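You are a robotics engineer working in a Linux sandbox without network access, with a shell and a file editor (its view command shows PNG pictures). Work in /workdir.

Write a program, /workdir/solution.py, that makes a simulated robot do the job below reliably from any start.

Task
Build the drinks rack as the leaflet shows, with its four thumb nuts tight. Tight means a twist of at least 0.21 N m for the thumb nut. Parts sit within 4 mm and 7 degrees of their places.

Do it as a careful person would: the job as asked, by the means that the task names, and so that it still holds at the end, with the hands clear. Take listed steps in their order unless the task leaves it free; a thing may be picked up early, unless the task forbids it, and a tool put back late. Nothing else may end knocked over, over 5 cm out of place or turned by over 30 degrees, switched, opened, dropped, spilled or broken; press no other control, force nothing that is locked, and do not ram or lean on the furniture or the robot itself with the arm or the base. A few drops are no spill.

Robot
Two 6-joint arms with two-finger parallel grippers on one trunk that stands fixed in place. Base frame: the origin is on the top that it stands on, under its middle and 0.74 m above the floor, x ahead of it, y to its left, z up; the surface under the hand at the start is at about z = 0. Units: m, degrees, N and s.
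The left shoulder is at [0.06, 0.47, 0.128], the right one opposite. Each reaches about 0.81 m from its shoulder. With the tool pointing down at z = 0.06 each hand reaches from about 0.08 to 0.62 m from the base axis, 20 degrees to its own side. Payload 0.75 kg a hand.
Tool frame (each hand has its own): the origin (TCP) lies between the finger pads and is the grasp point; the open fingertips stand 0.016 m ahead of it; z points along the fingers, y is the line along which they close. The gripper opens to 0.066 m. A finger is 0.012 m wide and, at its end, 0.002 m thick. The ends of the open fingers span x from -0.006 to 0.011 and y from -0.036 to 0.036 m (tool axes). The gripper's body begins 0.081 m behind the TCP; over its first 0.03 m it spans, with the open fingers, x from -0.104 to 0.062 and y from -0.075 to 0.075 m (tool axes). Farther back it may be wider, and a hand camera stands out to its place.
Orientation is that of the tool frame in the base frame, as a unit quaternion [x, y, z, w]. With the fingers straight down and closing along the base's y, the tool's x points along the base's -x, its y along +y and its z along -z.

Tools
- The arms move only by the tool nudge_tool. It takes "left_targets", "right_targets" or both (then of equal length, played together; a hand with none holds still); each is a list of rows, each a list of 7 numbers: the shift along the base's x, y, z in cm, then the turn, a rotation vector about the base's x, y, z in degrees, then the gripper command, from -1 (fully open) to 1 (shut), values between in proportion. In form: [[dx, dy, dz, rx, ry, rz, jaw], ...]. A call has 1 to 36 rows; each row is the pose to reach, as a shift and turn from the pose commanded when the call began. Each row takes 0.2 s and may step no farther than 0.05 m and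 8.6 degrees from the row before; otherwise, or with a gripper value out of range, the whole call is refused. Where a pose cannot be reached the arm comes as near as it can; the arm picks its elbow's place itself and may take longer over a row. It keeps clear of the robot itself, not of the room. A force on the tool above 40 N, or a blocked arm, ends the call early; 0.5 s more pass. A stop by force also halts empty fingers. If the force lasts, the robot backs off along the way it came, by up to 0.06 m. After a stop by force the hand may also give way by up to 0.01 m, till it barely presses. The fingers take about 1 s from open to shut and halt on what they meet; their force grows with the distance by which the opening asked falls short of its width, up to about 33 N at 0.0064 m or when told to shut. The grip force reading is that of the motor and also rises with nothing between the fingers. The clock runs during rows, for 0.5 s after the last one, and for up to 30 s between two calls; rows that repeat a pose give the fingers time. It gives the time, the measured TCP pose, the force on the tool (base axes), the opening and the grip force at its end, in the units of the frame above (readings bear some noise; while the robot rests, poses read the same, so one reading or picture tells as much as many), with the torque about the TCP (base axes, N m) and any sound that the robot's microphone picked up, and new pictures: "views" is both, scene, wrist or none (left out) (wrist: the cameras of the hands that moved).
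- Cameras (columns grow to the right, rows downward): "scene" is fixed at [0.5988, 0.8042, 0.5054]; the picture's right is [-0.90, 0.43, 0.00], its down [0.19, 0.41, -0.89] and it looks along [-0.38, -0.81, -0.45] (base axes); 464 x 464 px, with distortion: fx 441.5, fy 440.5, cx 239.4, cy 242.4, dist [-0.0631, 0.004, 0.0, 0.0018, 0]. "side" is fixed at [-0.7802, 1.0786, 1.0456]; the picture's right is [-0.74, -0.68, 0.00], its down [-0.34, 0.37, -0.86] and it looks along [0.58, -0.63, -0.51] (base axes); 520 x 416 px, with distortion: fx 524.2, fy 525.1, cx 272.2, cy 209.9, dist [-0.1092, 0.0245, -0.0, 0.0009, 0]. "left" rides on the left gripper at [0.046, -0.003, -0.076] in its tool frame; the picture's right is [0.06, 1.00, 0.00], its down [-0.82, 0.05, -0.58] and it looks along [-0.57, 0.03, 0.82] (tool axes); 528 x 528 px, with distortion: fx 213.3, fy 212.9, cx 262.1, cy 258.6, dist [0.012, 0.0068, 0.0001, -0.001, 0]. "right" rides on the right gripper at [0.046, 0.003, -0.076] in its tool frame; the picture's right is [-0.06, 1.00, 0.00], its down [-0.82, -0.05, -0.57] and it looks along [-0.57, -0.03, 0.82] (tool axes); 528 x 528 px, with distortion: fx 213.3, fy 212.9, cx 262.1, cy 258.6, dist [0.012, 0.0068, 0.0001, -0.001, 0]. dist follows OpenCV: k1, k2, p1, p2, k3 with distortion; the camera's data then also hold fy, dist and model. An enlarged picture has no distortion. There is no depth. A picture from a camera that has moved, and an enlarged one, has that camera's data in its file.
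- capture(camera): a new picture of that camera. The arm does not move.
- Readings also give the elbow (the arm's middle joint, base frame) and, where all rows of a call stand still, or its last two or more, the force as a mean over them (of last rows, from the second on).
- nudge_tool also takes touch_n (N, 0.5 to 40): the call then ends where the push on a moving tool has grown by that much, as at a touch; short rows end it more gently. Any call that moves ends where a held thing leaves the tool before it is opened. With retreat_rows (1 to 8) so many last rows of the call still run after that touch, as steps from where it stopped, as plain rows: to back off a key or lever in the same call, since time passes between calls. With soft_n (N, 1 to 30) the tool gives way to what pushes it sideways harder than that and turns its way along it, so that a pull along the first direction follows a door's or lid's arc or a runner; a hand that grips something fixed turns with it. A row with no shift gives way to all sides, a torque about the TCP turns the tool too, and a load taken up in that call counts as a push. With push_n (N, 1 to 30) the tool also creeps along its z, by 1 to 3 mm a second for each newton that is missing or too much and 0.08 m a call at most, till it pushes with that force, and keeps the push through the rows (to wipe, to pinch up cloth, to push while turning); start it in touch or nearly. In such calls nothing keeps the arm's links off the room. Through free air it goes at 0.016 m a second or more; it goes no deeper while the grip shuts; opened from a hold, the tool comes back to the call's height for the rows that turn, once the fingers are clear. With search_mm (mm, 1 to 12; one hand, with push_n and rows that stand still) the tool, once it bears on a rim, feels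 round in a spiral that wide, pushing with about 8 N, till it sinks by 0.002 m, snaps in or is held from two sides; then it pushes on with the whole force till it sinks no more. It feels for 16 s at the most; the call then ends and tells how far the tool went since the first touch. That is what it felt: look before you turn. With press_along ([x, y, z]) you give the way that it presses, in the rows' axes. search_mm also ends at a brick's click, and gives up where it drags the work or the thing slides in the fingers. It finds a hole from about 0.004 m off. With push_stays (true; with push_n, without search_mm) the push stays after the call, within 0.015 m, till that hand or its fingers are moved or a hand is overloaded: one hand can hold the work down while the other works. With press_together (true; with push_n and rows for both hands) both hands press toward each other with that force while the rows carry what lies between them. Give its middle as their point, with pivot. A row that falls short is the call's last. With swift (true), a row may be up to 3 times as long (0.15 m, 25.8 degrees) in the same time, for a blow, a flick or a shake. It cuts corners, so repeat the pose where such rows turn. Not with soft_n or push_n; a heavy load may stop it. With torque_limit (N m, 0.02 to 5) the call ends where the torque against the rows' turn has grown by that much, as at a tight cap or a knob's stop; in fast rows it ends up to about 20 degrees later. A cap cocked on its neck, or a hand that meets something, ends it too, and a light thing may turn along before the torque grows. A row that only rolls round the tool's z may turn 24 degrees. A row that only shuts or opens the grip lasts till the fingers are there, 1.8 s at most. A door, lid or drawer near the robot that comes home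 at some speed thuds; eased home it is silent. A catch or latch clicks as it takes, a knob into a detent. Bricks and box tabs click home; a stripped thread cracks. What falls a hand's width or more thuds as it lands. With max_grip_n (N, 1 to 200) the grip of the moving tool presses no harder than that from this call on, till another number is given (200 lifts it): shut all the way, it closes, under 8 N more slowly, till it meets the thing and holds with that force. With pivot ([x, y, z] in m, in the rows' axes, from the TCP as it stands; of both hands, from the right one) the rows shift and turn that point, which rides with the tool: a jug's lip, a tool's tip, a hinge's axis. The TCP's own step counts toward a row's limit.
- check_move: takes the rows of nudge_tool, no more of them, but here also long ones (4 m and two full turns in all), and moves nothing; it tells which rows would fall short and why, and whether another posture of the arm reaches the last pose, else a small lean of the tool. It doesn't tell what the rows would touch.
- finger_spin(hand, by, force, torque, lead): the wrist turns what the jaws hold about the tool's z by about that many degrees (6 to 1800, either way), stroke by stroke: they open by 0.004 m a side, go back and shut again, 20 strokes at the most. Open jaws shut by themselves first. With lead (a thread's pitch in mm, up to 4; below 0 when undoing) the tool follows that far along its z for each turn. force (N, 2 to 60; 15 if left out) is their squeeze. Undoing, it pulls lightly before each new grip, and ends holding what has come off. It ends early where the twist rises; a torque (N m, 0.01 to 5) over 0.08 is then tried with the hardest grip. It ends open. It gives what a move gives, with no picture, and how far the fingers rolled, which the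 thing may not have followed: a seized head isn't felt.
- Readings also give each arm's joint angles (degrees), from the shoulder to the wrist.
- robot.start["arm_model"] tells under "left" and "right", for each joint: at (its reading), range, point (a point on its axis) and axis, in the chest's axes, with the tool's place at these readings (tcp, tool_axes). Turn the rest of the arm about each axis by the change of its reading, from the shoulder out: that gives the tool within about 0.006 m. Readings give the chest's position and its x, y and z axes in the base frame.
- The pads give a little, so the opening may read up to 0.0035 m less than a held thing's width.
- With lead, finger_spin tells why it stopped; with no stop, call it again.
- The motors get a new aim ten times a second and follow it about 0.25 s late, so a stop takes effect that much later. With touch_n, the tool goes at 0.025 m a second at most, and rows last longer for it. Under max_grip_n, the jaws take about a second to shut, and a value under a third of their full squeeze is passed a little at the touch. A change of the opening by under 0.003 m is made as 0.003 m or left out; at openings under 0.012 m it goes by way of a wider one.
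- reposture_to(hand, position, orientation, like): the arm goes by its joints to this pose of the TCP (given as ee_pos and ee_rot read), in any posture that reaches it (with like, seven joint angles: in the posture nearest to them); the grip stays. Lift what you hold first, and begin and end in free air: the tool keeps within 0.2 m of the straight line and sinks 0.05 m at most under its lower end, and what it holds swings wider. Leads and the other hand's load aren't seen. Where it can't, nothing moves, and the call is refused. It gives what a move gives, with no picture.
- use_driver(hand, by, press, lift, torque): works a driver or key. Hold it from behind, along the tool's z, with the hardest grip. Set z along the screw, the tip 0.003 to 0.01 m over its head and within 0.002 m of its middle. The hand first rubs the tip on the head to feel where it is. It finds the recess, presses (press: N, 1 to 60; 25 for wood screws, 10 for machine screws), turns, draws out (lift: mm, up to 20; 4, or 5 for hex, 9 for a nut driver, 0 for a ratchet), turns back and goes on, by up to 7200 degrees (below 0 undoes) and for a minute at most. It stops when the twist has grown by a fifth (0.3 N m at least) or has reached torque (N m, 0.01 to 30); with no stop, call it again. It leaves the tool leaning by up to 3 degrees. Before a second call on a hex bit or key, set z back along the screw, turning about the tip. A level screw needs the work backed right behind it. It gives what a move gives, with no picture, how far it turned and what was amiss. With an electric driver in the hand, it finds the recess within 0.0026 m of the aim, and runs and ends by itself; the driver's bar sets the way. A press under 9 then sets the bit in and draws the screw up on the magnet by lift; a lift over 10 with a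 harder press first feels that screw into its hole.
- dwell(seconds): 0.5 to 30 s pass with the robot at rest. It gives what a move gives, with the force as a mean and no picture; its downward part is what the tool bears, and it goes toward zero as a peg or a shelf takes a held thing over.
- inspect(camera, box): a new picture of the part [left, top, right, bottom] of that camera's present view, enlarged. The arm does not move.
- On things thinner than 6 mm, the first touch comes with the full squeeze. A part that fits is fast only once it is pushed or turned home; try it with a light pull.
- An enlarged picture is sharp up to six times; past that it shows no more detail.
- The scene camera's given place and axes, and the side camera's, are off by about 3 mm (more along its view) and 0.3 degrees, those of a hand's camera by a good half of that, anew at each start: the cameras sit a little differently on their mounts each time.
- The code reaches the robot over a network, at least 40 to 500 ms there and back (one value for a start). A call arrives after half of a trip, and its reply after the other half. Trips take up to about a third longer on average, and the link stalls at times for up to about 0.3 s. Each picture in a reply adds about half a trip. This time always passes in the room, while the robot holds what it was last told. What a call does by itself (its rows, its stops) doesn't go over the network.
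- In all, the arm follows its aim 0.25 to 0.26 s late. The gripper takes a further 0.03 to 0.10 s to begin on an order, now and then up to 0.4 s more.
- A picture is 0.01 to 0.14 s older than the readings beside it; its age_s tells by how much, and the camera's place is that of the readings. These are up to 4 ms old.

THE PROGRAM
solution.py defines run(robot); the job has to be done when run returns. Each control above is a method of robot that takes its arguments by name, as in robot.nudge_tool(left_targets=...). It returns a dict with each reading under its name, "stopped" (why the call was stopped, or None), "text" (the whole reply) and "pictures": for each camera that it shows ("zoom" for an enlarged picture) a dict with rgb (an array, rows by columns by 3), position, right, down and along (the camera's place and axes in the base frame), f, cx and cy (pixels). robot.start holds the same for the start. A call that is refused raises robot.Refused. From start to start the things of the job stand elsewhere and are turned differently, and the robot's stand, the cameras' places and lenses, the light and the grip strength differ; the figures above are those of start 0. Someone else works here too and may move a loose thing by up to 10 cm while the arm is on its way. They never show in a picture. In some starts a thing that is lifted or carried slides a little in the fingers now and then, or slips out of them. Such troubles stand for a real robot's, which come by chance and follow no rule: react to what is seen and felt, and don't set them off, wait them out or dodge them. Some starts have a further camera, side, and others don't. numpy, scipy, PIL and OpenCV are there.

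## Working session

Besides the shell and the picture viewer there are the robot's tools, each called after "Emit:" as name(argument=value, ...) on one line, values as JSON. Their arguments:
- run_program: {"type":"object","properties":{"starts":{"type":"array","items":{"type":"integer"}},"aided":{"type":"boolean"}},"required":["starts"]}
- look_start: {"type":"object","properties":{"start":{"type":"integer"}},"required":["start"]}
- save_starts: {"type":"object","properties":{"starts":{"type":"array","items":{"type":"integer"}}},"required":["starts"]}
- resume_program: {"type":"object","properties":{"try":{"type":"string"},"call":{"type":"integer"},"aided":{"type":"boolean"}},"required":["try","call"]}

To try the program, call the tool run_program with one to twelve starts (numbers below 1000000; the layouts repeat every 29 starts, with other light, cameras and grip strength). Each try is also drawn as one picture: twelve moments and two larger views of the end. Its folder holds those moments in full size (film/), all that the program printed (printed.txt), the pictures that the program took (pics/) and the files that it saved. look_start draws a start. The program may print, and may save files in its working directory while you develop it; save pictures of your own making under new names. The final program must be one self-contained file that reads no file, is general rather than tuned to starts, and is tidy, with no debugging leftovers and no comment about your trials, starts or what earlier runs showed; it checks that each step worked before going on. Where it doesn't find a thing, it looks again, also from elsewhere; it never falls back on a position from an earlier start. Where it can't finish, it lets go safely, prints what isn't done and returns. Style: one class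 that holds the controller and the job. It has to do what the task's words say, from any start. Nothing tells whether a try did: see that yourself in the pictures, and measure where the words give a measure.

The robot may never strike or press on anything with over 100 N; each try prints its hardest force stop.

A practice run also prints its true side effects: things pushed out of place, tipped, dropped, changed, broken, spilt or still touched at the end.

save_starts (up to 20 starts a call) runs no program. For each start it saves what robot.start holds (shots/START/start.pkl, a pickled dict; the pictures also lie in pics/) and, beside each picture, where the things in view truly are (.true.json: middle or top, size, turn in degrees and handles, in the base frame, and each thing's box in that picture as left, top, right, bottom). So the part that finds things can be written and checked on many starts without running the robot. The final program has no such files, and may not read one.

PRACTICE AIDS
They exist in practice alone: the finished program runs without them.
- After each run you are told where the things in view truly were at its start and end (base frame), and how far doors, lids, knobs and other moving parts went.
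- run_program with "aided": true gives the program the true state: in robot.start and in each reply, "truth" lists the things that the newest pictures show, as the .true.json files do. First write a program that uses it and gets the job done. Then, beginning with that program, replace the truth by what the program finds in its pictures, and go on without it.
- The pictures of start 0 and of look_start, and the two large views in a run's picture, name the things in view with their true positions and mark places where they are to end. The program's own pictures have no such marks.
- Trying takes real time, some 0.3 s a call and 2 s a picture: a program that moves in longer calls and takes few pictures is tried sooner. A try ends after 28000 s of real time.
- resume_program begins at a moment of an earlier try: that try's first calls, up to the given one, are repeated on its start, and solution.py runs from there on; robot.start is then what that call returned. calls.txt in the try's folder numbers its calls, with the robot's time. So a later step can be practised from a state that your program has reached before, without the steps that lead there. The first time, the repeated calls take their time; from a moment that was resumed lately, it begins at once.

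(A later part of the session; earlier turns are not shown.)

```bash
cd /workdir; for k in 0 1 2 4 6 8 10 12 13 14; do echo "== $k"; sed -n '/PLAN deck/,/PLAN nut/p' runs/025_start$k/out.txt | grep -E "PLAN deck|entered|seated|short|placed" | cut -c1-130; sed -n '/PLAN deck/,/PLAN nut/p' runs/025_start$k/out.txt | grep -E "TRUTH" | tail -1; done
```

```text
== 0
 438.1 #298 PLAN deck left tilt 30 0.012 2.2 False [357.99 231.94   0.06] [355.04 -63.2  153.01]
 491.2 #331   entered [-0.01  0.02  8.29  0.07  0.07  0.03] [5.0, -9.9, -1.9]
 492.9 #332   seated [-3.53 -1.22  2.3  -0.79  0.97 -0.37] [5.0, -8.3, 2.1]
 492.9 #334   short [-3.06 -0.84  1.21 -0.39  0.01 -0.16]
 498.9 #338   placed [-0.5  -0.41  0.59  0.11 -0.13 -0.12]
 498.9 #338   TRUTH deck est-true [-4.71  1.99 -0.4 ] yaw 0.3 tilt 0.2 0
== 1
 515.7 #334 PLAN deck left tilt 20 0.012 1.3 False [355.68 254.72   0.02] [360.04 -19.35 153.04]
 562.7 #363   entered [ 0.95  0.58  9.2   0.19 -0.09  0.19] [3.6, -7.6, -1.9]
 564.5 #364   seated [-1.71 -1.19  2.18 -0.71  0.48  0.08] [3.5, -6.3, 1.7]
 564.5 #366   short [-1.82 -1.3   0.9  -0.34  0.01  0.17]
 570.6 #370   placed [-0.3  -0.07  0.57  0.03 -0.07  0.06]
 570.6 #370   TRUTH deck est-true [ 0.5  -4.26 -0.41] yaw -0.2 tilt 0.1 0
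== 2
 581.7 #373 PLAN deck left tilt -10 0.012 0.7 False [373.1  299.62   0.04] [364.24 -10.04 152.98]
 602.0 #383 PLAN deck left tilt 10 0.012 0.9 False [347.39 245.36   0.  ] [364.7  -10.64 152.98]
 653.4 #408   entered [ 0.17  0.06  8.79  0.12  0.04 -0.14] [7.0, -8.7, -0.9]
 655.2 #409   seated [-1.67  0.22  1.22 -0.34  0.01 -0.19] [4.3, -7.6, 1.9]
 655.2 #411   short [-0.23  1.2   1.6  -0.05  0.   -0.04]
 662.1 #415   placed [ 0.2   0.12  0.54 -0.01 -0.05 -0.12]
 662.1 #415   TRUTH deck est-true [ 4.65  4.75 -0.48] yaw 0.4 tilt 0.0 0
== 4
 462.6 #325 PLAN deck left tilt 10 0.012 0.9 False [351.86 272.84   0.03] [356.78 -14.19 153.01]
 512.4 #358   entered [ 0.12  1.26  7.94  0.18 -0.09  0.04] [5.9, -8.8, -0.7]
 514.1 #359   seated [-1.49  0.05 -0.41 -0.29  0.24  0.1 ] [3.1, -6.2, -1.3]
 514.1 #361   short [-2.41 -0.24  1.73  0.03  0.18  0.57]
 519.5 #365   placed [-0.06 -0.02  0.63 -0.02 -0.1   0.56]
 519.5 #365   TRUTH deck est-true [-3.4   0.81 -0.37] yaw -0.8 tilt 0.1 0
== 6
 526.1 #312 PLAN deck left tilt 30 0.012 2.1 False [396.77 252.74   0.04] [308.3  -69.66 153.02]
 561.3 #331 PLAN deck left tilt 30 0.012 3.5 False [392.51 252.77  -0.  ] [308.39 -69.76 153.02]
 572.2 #337 PLAN deck left tilt -30 0.012 2.3 False [449.64 229.74  -0.01] [308.43 -69.76 153.02]
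 633.6 #370   entered [-0.28  0.84  9.88 -0.34 -0.02  0.09] [2.2, -9.0, -1.8]
 635.5 #371   seated [-0.23 -0.13  1.24 -0.35  0.13  0.09] [0.9, 0.1, 8.5]
 635.5 #373   short [-2.15 -0.68  0.7  -0.22 -0.22 -0.19]
 642.6 #377   placed [-0.55 -0.32  0.37 -0.03 -0.22 -0.17]
 642.6 #377   TRUTH deck est-true [-0.91 -4.57 -0.6 ] yaw -1.0 tilt 0.2 0
== 8
 510.9 #343 PLAN deck left tilt -10 0.012 0.9 False [379.5  290.52   0.03] [368.7  -16.18 153.01]
 529.9 #353 PLAN deck left tilt 20 0.012 1.2 False [433.43 320.3    0.01] [368.81 -17.24 153.01]
 590.2 #394   entered [ 0.37  0.91  7.82  0.11 -0.1  -0.13] [4.6, -8.2, -2.0]
 591.9 #395   seated [-3.5  -1.32  2.12 -0.57  0.62 -0.33] [4.9, -6.6, 2.0]
 591.9 #397   short [-2.77 -1.4   0.97 -0.41 -0.01  0.04]
 597.7 #401   placed [-0.47 -0.93  0.77  0.04 -0.11  0.03]
 597.7 #401   TRUTH deck est-true [ 9.16 -1.13 -0.23] yaw -0.2 tilt 0.1 0
== 10
 477.4 #332 PLAN deck left tilt -10 0.012 0.7 False [408.37 312.1    0.03] [363.97 -10.76 152.98]
 519.1 #357   entered [-0.24 -0.46  9.21 -0.18 -0.01  0.04] [5.3, -7.1, -2.6]
 520.7 #358   seated [-0.96  0.72  1.56 -0.07 -0.01  0.11] [0.7, -1.2, -1.0]
 520.7 #360   short [-1.57  2.65  0.98  0.16 -0.02  0.37]
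 526.7 #364   placed [-0.72  0.46  0.53  0.09 -0.21  0.01]
 526.7 #364   TRUTH deck est-true [ 3.99  3.58 -0.46] yaw 0.5 tilt 0.2 0
== 12
 473.8 #349 PLAN deck left tilt -10 0.012 0.8 False [406.9  311.35   0.03] [360.51 -15.98 153.  ]
 518.9 #382   entered [ 0.04 -0.75  9.04 -0.03 -0.14  0.05] [5.5, -8.7, -2.4]
 520.5 #383   seated [-1.26  0.53  0.75 -0.39  0.1   0.09] [2.6, -4.3, -2.5]
 520.5 #385   short [-0.28  1.75  1.5  -0.28  0.06  0.38]
 525.7 #389   placed [-0.68  0.62  0.5   0.04 -0.18  0.13]
 525.7 #389   TRUTH deck est-true [ 0.76 -1.29 -0.5 ] yaw -0.2 tilt 0.2 0
== 13
 527.8 #345 PLAN deck left tilt 10 0.012 0.8 False [363.28 280.4    0.03] [358.82 -14.96 153.  ]
 572.8 #370   entered [ 0.66  0.4   9.38 -0.04 -0.16  0.05] [5.9, -9.0, -2.1]
 574.6 #371   seated [-0.65  0.07  1.4  -0.26  0.05  0.13] [4.7, -6.9, 3.0]
 574.6 #373   short [-0.72  0.45  1.18 -0.07  0.13  0.04]
 581.0 #377   placed [ 0.13  0.35  0.56 -0.04 -0.04  0.07]
 581.0 #377   TRUTH deck est-true [-0.96 -0.55 -0.44] yaw 0.2 tilt 0.1 0
== 14
 426.6 #324 PLAN deck left tilt -10 0.012 0.8 False [367.25 290.03   0.02] [367.54 -14.47 153.03]
 475.8 #357   entered [ 0.35 -0.63 13.69 -0.61 -0.35  0.11] [5.7, -7.2, -0.6]
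 477.4 #358   entered [-2.37 -2.38  8.49 -0.32  0.68 -0.33] [-3.4, 5.2, -3.6]
 478.9 #359   seated [-1.95 -1.37  7.77 -1.18  0.01  0.07] [1.1, -1.8, -0.5]
 478.9 #361   short [-0.96 -0.51 10.12 -1.42 -1.85 -0.11]
 494.7 #379   entered [ 0.84 -0.69 13.22 -0.45 -0.41  0.23] [4.7, -6.8, 1.4]
 496.0 #380   entered [-1.47  0.25  7.47 -0.32  0.51  0.24] [0.2, -1.3, 5.5]
 497.6 #381   seated [-1.46 -1.21  8.3  -1.11 -0.29 -0.15] [1.3, -1.9, 1.1]
 497.6 #383   short [ 0.19 -0.8  10.17 -1.44 -2.3  -0.16]
 513.1 #401   entered [ 0.11 -0.42  9.39 -0.23  0.15  0.22] [1.9, -2.7, -4.1]
 514.6 #402   seated [ 0.08 -0.29  1.4  -0.23  0.15  0.22] [4.6, -7.1, -0.2]
 514.6 #404   short [ 1.47  0.22  1.48 -0.15  0.16  0.07]
 519.9 #408   placed [ 0.22 -0.35  0.7   0.04 -0.21  0.23]
 519.9 #408   TRUTH deck est-true [ 7.7   0.14 -0.27] yaw 0.3 tilt 0.2 0
```

```bash
cd /workdir; for k in 0 1 2 4 6 8 9 10 12 13 14; do echo "== $k"; sed '/PLAN deck/,$d' runs/025_start$k/out.txt | grep -E "PLAN|entered|short|placed|TROUBLE" | awk '/PLAN/{printf "\n%s %s t%s %s:", $4,$5,$7,($10=="True"?"HALT":"")} /entered/{printf " e"} /short/{printf " S"} /placed/{sub(/.*placed/,""); gsub(/[][]/,""); printf " (%.1f %.1f %.1f|%.0f %.0f %.0f)",$1,$2,$3,$4,$5,$6} /TROUBLE/{printf " TROUBLE"}' | tr '\n' ';' ; echo; done
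```

```text
== 0
;green right t0 : e S (0.3 -0.0 -0.5|2 0 0);blue right t0 : e S (-0.1 0.4 -0.8|-2 -0 1);purple right t0 : e S (0.0 -1.2 1.5|-1 1 0);divider right t0 : e S (-0.0 0.1 0.1|1 -1 0);divider right t0 : e S (0.4 0.7 0.5|2 -1 -0);post right t40 : e S (0.1 -0.2 -0.5|0 -0 -0);post right t20 : e S (0.2 0.0 -0.2|0 0 -0);post right t0 : e S (-0.2 0.1 0.3|0 -0 -0);post right t0 : e S (0.0 0.2 -0.1|0 0 0)
== 1
;green left t0 : e S (0.4 -0.8 0.7|-1 -0 0);blue right t0 : e S (0.0 0.1 0.2|-1 1 0);purple right t0 : e S (-0.3 -1.1 1.5|-1 -1 0);divider right t10 : e S (-0.2 -0.0 -0.1|0 -0 -0);divider right t0 : e S e e S e S (-0.4 0.1 0.1|-0 1 -0);post right t50 : e S (0.1 -0.9 -0.8|1 -0 0);post right t30 : e S (0.5 0.2 -0.5|0 0 0);post right t0 : e S (0.1 -0.0 0.2|0 -0 -0);post right t0 : e S (0.1 0.3 -0.5|0 0 0)
== 2
;green left t0 : e S (0.3 -0.1 -0.8|-1 0 -0);blue right t0 : e S (0.3 0.4 1.1|-1 0 1);purple right t10 : e S (-0.0 -0.5 0.2|-2 -1 0);divider right t10 : e e S e e S e S e S (0.2 0.2 0.6|-0 -1 -0);divider right t0 : e S (0.1 0.3 -0.2|0 0 -0);post right t50 : e S (-0.3 0.0 0.1|-0 -0 1);post right t30 : e S (0.5 0.1 -0.6|-0 0 -0);post right t0 : e S (-0.0 0.1 0.4|0 -0 0);post right t0 : e S (0.2 0.4 -0.7|-0 0 0)
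== 4
;green left t0 : e e S (0.4 0.0 1.2|-1 0 -0);blue right t10 : e S (-0.2 -0.0 -0.5|1 -0 0);purple right t0 : e S (-0.2 0.9 1.7|1 -0 1);divider right t10 : e S (-0.3 -0.0 -0.1|0 -0 -0);divider right t0 : e S (-0.2 -0.2 -0.2|0 0 0);post right t50 : e S (0.1 -1.0 -0.6|1 0 0);post right t30 : e S (0.3 0.2 -0.4|-0 0 -0);post right t0 : e S (-0.1 -0.2 0.2|0 -0 -0);post right t0 : e S (0.2 0.3 -1.2|-0 0 1)
== 6
;green right t0 : e S (0.1 -0.2 0.1|2 1 0);blue right t0 : e S (0.0 0.6 0.7|-2 -1 0);purple right t0 : e S (-0.2 0.5 0.6|-1 0 1);divider right t0 : e S (-0.8 -0.1 0.8|0 -2 0);divider right t0 : e S (0.4 0.1 0.3|-1 -0 0);post right t30 : e S (0.4 -0.1 -0.4|-0 0 0);post right t20 : e S (0.2 0.2 -0.3|-0 0 -0);post right t0 : e S (0.3 0.1 0.3|-0 -0 0);post right t0 : e S (-0.1 0.2 -0.4|-0 0 1)
== 8
;green left t0 : S S S e e S (0.3 0.0 0.5|-0 1 -0);blue right t0 : e S (0.0 0.2 0.1|0 -0 0);purple right t0 : e S (-0.1 -1.0 1.4|-1 -1 1);divider right t10 : e S (-0.2 0.2 -0.7|0 -0 -0);divider right t0 : e S (0.2 -0.0 0.3|-0 -1 0);post right t50 : e e S (1.3 -0.1 -0.8|-0 1 0);post right t30 : e S e S (0.1 -0.0 -0.2|-0 0 0);post right t0 : e S (0.1 0.1 0.2|0 -0 -0);post right t0 : e S (0.1 0.2 -0.4|0 0 0)
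== 9
;green left t0 : e S (-0.0 -0.5 -0.4|1 1 -0);blue right t20 : e S (-0.1 0.2 -0.2|1 -0 0);purple right t0 : e S (0.1 -0.5 0.6|-0 0 0);divider right t10 : e S (0.3 0.4 -0.1|-0 -1 -0);divider right t0 : e e S (0.5 0.1 -0.1|1 1 0);post right t50 : e e S (0.1 -1.2 -0.7|0 0 0);post right t30 : e S (0.1 0.2 -0.3|-0 0 -1);post right t0 : e S (0.1 0.1 0.1|0 -0 -0);post right t0 : e S (0.1 0.3 -0.4|0 0 1)
== 10
;green left t0 : e S (0.4 -1.1 1.4|1 1 0);blue left t0 : e S (-0.2 0.1 -1.2|1 -0 0);purple right t0 : e S (0.2 0.9 0.9|1 1 1);divider right t10 : e e S (0.6 0.0 0.5|-0 -0 -0);divider right t0 : e S e S (1.4 0.4 0.6|-0 1 -0);post right t50 : e S (-0.3 -0.1 0.1|0 -0 0);post right t30 : e S (0.5 -0.0 -0.6|0 0 -0);post right t0 : e S (0.2 0.1 0.3|0 -0 -0);post right t0 : e S (0.1 0.3 -0.8|0 0 1)
== 12
;green left t0 : e S (-0.1 0.2 -0.6|1 -0 -0);blue right t0 : e S (-0.2 0.0 -0.4|-2 -1 0);purple right t10 : e S (0.4 0.1 -0.1|2 1 0);divider right t10 : e S (-0.1 -0.1 -0.2|-0 -0 -0);divider right t0 : e S e S (0.1 -0.0 -0.2|-0 -0 -0);post right t50 : e S (-0.1 -0.9 -0.7|0 -0 0);post right t30 : e S (0.5 0.1 -0.6|0 0 -0);post right t0 : e S (-0.2 -0.2 0.3|0 -0 0);post right t0 : e S (-0.0 0.3 -0.4|0 0 1)
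== 13
;green left t0 : e S (-0.3 0.0 -0.8|1 -1 -0);blue right t0 : e S (0.0 -0.3 -0.6|2 -0 0);purple right t0 : e S (0.4 0.9 1.5|1 -0 1);divider right t10 : e S (0.3 -0.2 -0.2|0 1 -0);divider right t0 : e S (-0.3 -0.1 -0.0|0 1 -0);post right t50 : e S (0.0 -0.8 -0.6|0 0 0);post right t30 : e S (0.4 0.2 -0.5|-0 0 -0);post right t0 : e S (-0.1 -0.2 0.1|0 -0 -0);post right t0 : e S (0.1 0.3 -0.5|0 0 1)
== 14
;green left t0 : e S (-0.2 -0.3 -0.2|-2 -1 0);blue right t0 : e S (-0.3 -0.5 -0.2|0 1 0);purple right t0 : e S (0.1 0.0 0.5|0 -1 1);divider right t10 : e S (-0.3 -0.1 -0.1|0 -0 -0);divider right t0 : e S (-0.3 0.2 -0.2|-0 0 -0);post right t50 : e S (0.6 0.0 -0.4|0 1 0);post right t30 : e S (0.6 -0.2 -0.7|0 0 -0);post right t0 : e S (-0.2 0.0 0.7|0 -0 0);post right t0 : e S (0.3 0.0 -0.2|0 0 1)
```

```bash
cd /workdir/dev; wc -l *.py; cat geom.py shapes.py
```

```text
    21 arm.py
    26 build.py
    19 cal1.py
    14 cal2.py
    19 cal3.py
    45 cal4.py
     9 cal5.py
   329 core.py
    69 devlog.py
    28 explib.py
    22 fake.py
    17 fr.py
    43 geo.py
     7 geo2.py
     7 geo3.py
   118 geom.py
   113 job.py
    18 kin.py
    33 models.py
    15 montage.py
    19 ov.py
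   260 plan.py
    32 rs.py
    25 rs2.py
   212 search.py
    96 shapes.py
   182 sight.py
    72 sim.py
   309 skills.py
    15 slides.py
    18 t1.py
    13 tab.py
    15 tile.py
    26 tp.py
   148 vis.py
  2414 total
import cv2
import numpy as np
from types import SimpleNamespace as Record
from itertools import islice, product, zip_longest
from scipy.spatial import ConvexHull
from scipy.spatial.distance import cdist
from scipy.spatial.transform import Rotation

MM, DEG = 1e-3, np.pi / 180
UP = np.array([0., 0., 1.])


# ---------------------------------------------------------------- poses

def unit(vectors):
    return vectors / (np.linalg.norm(vectors, axis=-1, keepdims=True) + 1e-12)


def turn(vector):
    return cv2.Rodrigues(np.asarray(vector, float))[0]


def turn_of(matrix):
    return Rotation.from_matrix(matrix[:3, :3]).as_rotvec()


def pose(place=(0, 0, 0), axes=None):
    T = np.eye(4)
    T[:3, 3] = place
    if axes is not None:
        T[:3, :3] = axes
    return T


def spin(axis, angle):
    """Rotation matrix about the x, y or z axis (0, 1, 2)."""
    R, i, j = np.eye(3), (axis + 1) % 3, (axis + 2) % 3
    R[i, i] = R[j, j] = np.cos(angle)
    R[j, i] = np.sin(angle)
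    R[i, j] = -R[j, i]
    return R


def inverse(T):
    return pose(-T[:3, :3].T @ T[:3, 3], T[:3, :3].T)


def apply(T, points):
    return np.asarray(points) @ T[:3, :3].T + T[:3, 3]


def twist(step, centre=np.zeros(3)):
    """The motion that turns by step[3:] about centre and shifts by step[:3]."""
    R = turn(step[3:])
    return pose(centre - R @ centre + step[:3], R)


def untwist(T, centre=np.zeros(3)):
    return np.r_[apply(T, centre) - centre, turn_of(T)]


def raised(T, height):
    return pose(height * UP) @ T


def pointing(yaw, tilt):
    """Tool axes with the fingers down, then leaned forward by tilt and turned by yaw."""
    return spin(2, yaw) @ spin(1, np.pi - tilt)


# ---------------------------------------------------------------- arm

UPPER_ARM, FOREARM, HAND = np.array([.0596, 0, .3]), .3, .1998
TOOL_AXES = spin(1, np.pi / 2)
JOINT_AXES = (2, 1, 1, 0, 1, 0)


def links(q):
    """Frames of the six links and of the tool, from the shoulder."""
    frames, T = [], np.eye(4)
    for offset, axis, angle in zip((0, 0, UPPER_ARM, (FOREARM, 0, 0), 0, 0), JOINT_AXES, q):
        T = T @ pose(offset, spin(axis, angle))
        frames.append(T)
    return frames + [T @ pose((HAND, 0, 0), TOOL_AXES)]


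def joints_for(T):
    """Joint angles (elbow up) for a tool pose given from the shoulder, or None."""
    wrist, upper = T[:3, 3] - HAND * T[:3, 2], np.hypot(UPPER_ARM[0], UPPER_ARM[2])
    span = np.sqrt(wrist @ wrist)
    if not .1 < span < upper + FOREARM - 1e-4:
        return None
    waist, rise = np.arctan2(wrist[1], wrist[0]), np.arcsin(wrist[2] / span)
    shoulder = (np.arcsin((upper ** 2 + span ** 2 - FOREARM ** 2) / (2 * upper * span))
                - rise - np.arctan2(UPPER_ARM[0], UPPER_ARM[2]))
    slope = np.arccos((FOREARM ** 2 + span ** 2 - upper ** 2) / (2 * FOREARM * span)) - rise
    M = (spin(2, waist) @ spin(1, slope)).T @ T[:3, :3] @ TOOL_AXES.T
    return np.array([waist, shoulder, slope - shoulder, np.arctan2(M[1, 0], -M[2, 0]),
                     np.arccos(np.clip(M[0, 0], -1, 1)), np.arctan2(M[0, 1], M[0, 2])])


def jacobian(q):
    frames = links(q)
    axes = np.array([T[:3, axis] for T, axis in zip(frames, JOINT_AXES)])
    levers = frames[6][:3, 3] - np.array([T[:3, 3] for T in frames[:6]])
    return np.c_[np.cross(axes, levers), axes].T


def gravity(q):
    """Rough torque of the arm's own weight on each joint."""
    frames = links(q)
    torque = np.zeros(6)
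    for link, mass, centre in ((1, .8, (.02, 0, .226)), (2, .74, (.19, 0, 0)), (5, .8, (.09, 0, .015))):
        at = apply(frames[link], centre)
        for j in range(link + 1):
            lever, axis = at - frames[j][:3, 3], frames[j][:3, JOINT_AXES[j]]
            torque[j] += 9.81 * mass * (lever[0] * axis[1] - lever[1] * axis[0])
    return torque
from geom import *

# ---------------------------------------------------------------- shapes (lengths in mm)

COLOURS = dict(table=(97, 115, 102), plate=(160, 161, 173), card=(163, 159, 155), wood=(145, 126, 100),
               nut=(50, 50, 50), divider=(170, 117, 124), red=(160, 72, 62), orange=(165, 110, 52),
               yellow=(178, 158, 57), green=(69, 130, 76), blue=(57, 92, 142), purple=(108, 82, 138),
               post=(150, 150, 163), sign=(175, 168, 162), wall=(88, 88, 95), stud=(120, 118, 118),
               hole=(18, 18, 18), unknown=(np.nan,) * 3)


def solid(corners, colour, rounding=0.):
    """A convex solid: its face planes, and its edges with the two faces that meet in each."""
    corners = np.asarray(corners, float) * MM
    hull = ConvexHull(corners)
    _, first, face = np.unique(np.round(hull.equations, 6) + 0., axis=0, return_index=True, return_inverse=True)
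    face = face.ravel()
    edges = np.array([(*np.delete(triangle, k), face[i], face[j]) for i, triangle in enumerate(hull.simplices)
                      for k, j in enumerate(hull.neighbors[i]) if face[i] < face[j]])
    return Record(planes=hull.equations[first] * [1, 1, 1, -1], edges=corners[edges[:, :2]], faces=edges[:, 2:],
                  colours=np.tile(COLOURS[colour], (len(first), 1)), corners=corners,
                  rounding=np.full(len(edges), rounding * MM))


def block(x, y, size_x, size_y, foot, top, colour, rounding=0.):
    return [solid([(x + a * size_x / 2, y + b * size_y / 2, z) for a in (-1, 1) for b in (-1, 1)
                   for z in (foot, top)], colour, rounding)]


def disc(x, y, width, foot, top, colour, sides=12):
    radius = width / (1 + np.cos(np.pi / sides))
    return [solid([(x + radius * np.cos(a), y + radius * np.sin(a), z)
                   for a in np.arange(sides) * 2 * np.pi / sides for z in (foot, top)], colour)]


def socket(x, y, size_x, size_y, foot, height, rim=1.5, chamfer=2.):
    """Four walls, 3 mm thick, with a chamfered mouth."""
    top = foot + height
    cut = ((0, foot), (0, top), (rim, top), (3, top - chamfer), (3, foot))
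    return [solid([(x + a * (size_x / 2 - inset), y + b * (size_y / 2 - inset), z) for a, b in ends
                   for inset, z in cut], 'wall')
            for ends in (((-1, -1), (-1, 1)), ((1, -1), (1, 1)), ((-1, -1), (1, -1)), ((-1, 1), (1, 1)))]


def shape(*pieces):
    """Joins pieces (lists of solids) into one shape; each piece also gives one box to keep clear of."""
    solids = [s for piece in pieces for s in piece]
    counts = [len(s.planes) for s in solids]
    first = np.cumsum([0] + counts[:-1])
    bounds = np.array([(c.min(0), c.max(0)) for c in (np.concatenate([s.corners for s in p]) for p in pieces)])
    joined = {key: np.concatenate([vars(s)[key] for s in solids])
              for key in ('planes', 'edges', 'colours', 'corners', 'rounding')}
    return Record(**joined, faces=np.concatenate([s.faces + k for s, k in zip(solids, first)]), first=first,
                  owner=np.repeat(np.arange(len(solids)), counts), boxes=bounds,
                  low=bounds[:, 0].min(0), high=bounds[:, 1].max(0))


FLOOR = 18
TAG_SLOTS = [(-63, y) for y in (86, 0, -86)]
DIVIDER_SLOTS = [(2, y) for y in (43, -43)]
CORNERS = [(56, 145), (-56, 145), (56, -145), (-56, -145)]
SIGN_SLOT = (64, 0)
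TRAY_DIVIDERS = [(-110, y) for y in (78, 26, -26, -78)]
TRAY_POSTS = [(90, y) for y in (87, 29, -29, -87)]
BAYS = ([socket(*at, 19, 43, FLOOR, 8) for at in TAG_SLOTS] + [socket(*at, 87, 12, FLOOR, 12) for at in DIVIDER_SLOTS])
POST_MARKS = [block(0, 0, *size, z, z + 10, 'nut')[0] for z in range(25, 126, 20) for size in ((20.2, 6), (6, 20.2))]
SHAPES = dict(
    clutter=shape(block(400, 0, 500, 1100, 0, 190, 'unknown')),
    table=shape(block(300, 0, 900, 1400, -20, 0, 'table')),
    room=shape(block(300, -680, 1600, 100, 0, 900, 'unknown'), block(750, 0, 100, 1600, 0, 900, 'unknown'),
               block(400, 900, 700, 560, 0, 150, 'unknown')),
    base=shape(block(0, 0, 150, 324, 4, FLOOR, 'plate'), *BAYS,
               *[socket(*at, 26.8, 26.8, FLOOR, 28, 1, 3) for at in CORNERS]),
    deck=shape(block(0, 0, 150, 324, FLOOR - 3, FLOOR, 'plate'), *BAYS, socket(*SIGN_SLOT, 12, 157, FLOOR, 12),
               *[block(x, 0, 3, 324, 0, FLOOR - 3, 'plate') for x in (-73.5, 73.5)],
               *[disc(*at, 7.6, FLOOR - 3.05, FLOOR + .05, 'hole') for at in CORNERS]),
    tray=shape(block(-25, 0, 290, 230, 0, 8, 'wood'), socket(0, 0, 13, 159, 8, 10),
               *[socket(*at, 89, 13, 8, 10) for at in TRAY_DIVIDERS],
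               *[socket(*at, 28.8, 28.8, 8, 22, 1, 3) for at in TRAY_POSTS]),
    leaflet=shape(block(2, 0, 4, 428, 0, 306, 'card')),
    pedestal=shape(disc(0, 0, 215, 0, 24, 'unknown', 8), disc(0, 0, 150, 24, 165, 'unknown', 8),
                   block(-130, 0, 150, 170, 0, 80, 'unknown')),
    mast=shape(disc(0, 0, 90, -10, 80, 'unknown', 8), disc(0, 0, 45, 80, 800, 'unknown', 8)),
    hand=shape(block(0, 0, 56, 152, -114, -80, 'unknown'), block(-65, 0, 100, 56, -140, -88, 'unknown'),
               block(46, 0, 40, 48, -108, -66, 'unknown'), disc(0, 0, 84, -245, -114, 'unknown', 8)),
    divider=shape(block(0, 0, 80, 5, 0, 50, 'divider', 1)),
    post=shape(block(0, 0, 20, 20, 0, 150, 'post', 1) + POST_MARKS, disc(0, 0, 5.8, 150, 166, 'stud', 8)),
    sign=shape(block(0, 0, 5, 150, 0, 60, 'sign', .5)),
    nut=shape(disc(0, 0, 28.3, 4, 16, 'nut', 20) + disc(0, 0, 6.7, 0, 16.05, 'hole')),
    **{colour: shape(block(0, 0, 11.6, 35.6, 0, 30, colour, 1))
       for colour in ('red', 'orange', 'yellow', 'green', 'blue', 'purple')})
FINGER = [[(9.5, -.3, 16), (-1.5, -.3, 15.5), (9.5, 2.5, 16), (-1.5, 2.5, 15.5), (21, 5, -40), (21.5, 24, -42),
           (-21, 6.5, -61), (-21, 28, -61), (22, 5, -61), (22, 28, -61)],
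          [(x, y, z) for x, z in ((20, -42), (25, -44), (28, -50), (28, -60), (18, -82), (-22, -82), (-21, -61))
           for y in (4.5, 29)]]
FINGERS = {side: shape(*[[solid(np.array(part) * [1, side, 1], 'unknown')] for part in FINGER]) for side in (-1, 1)}
```

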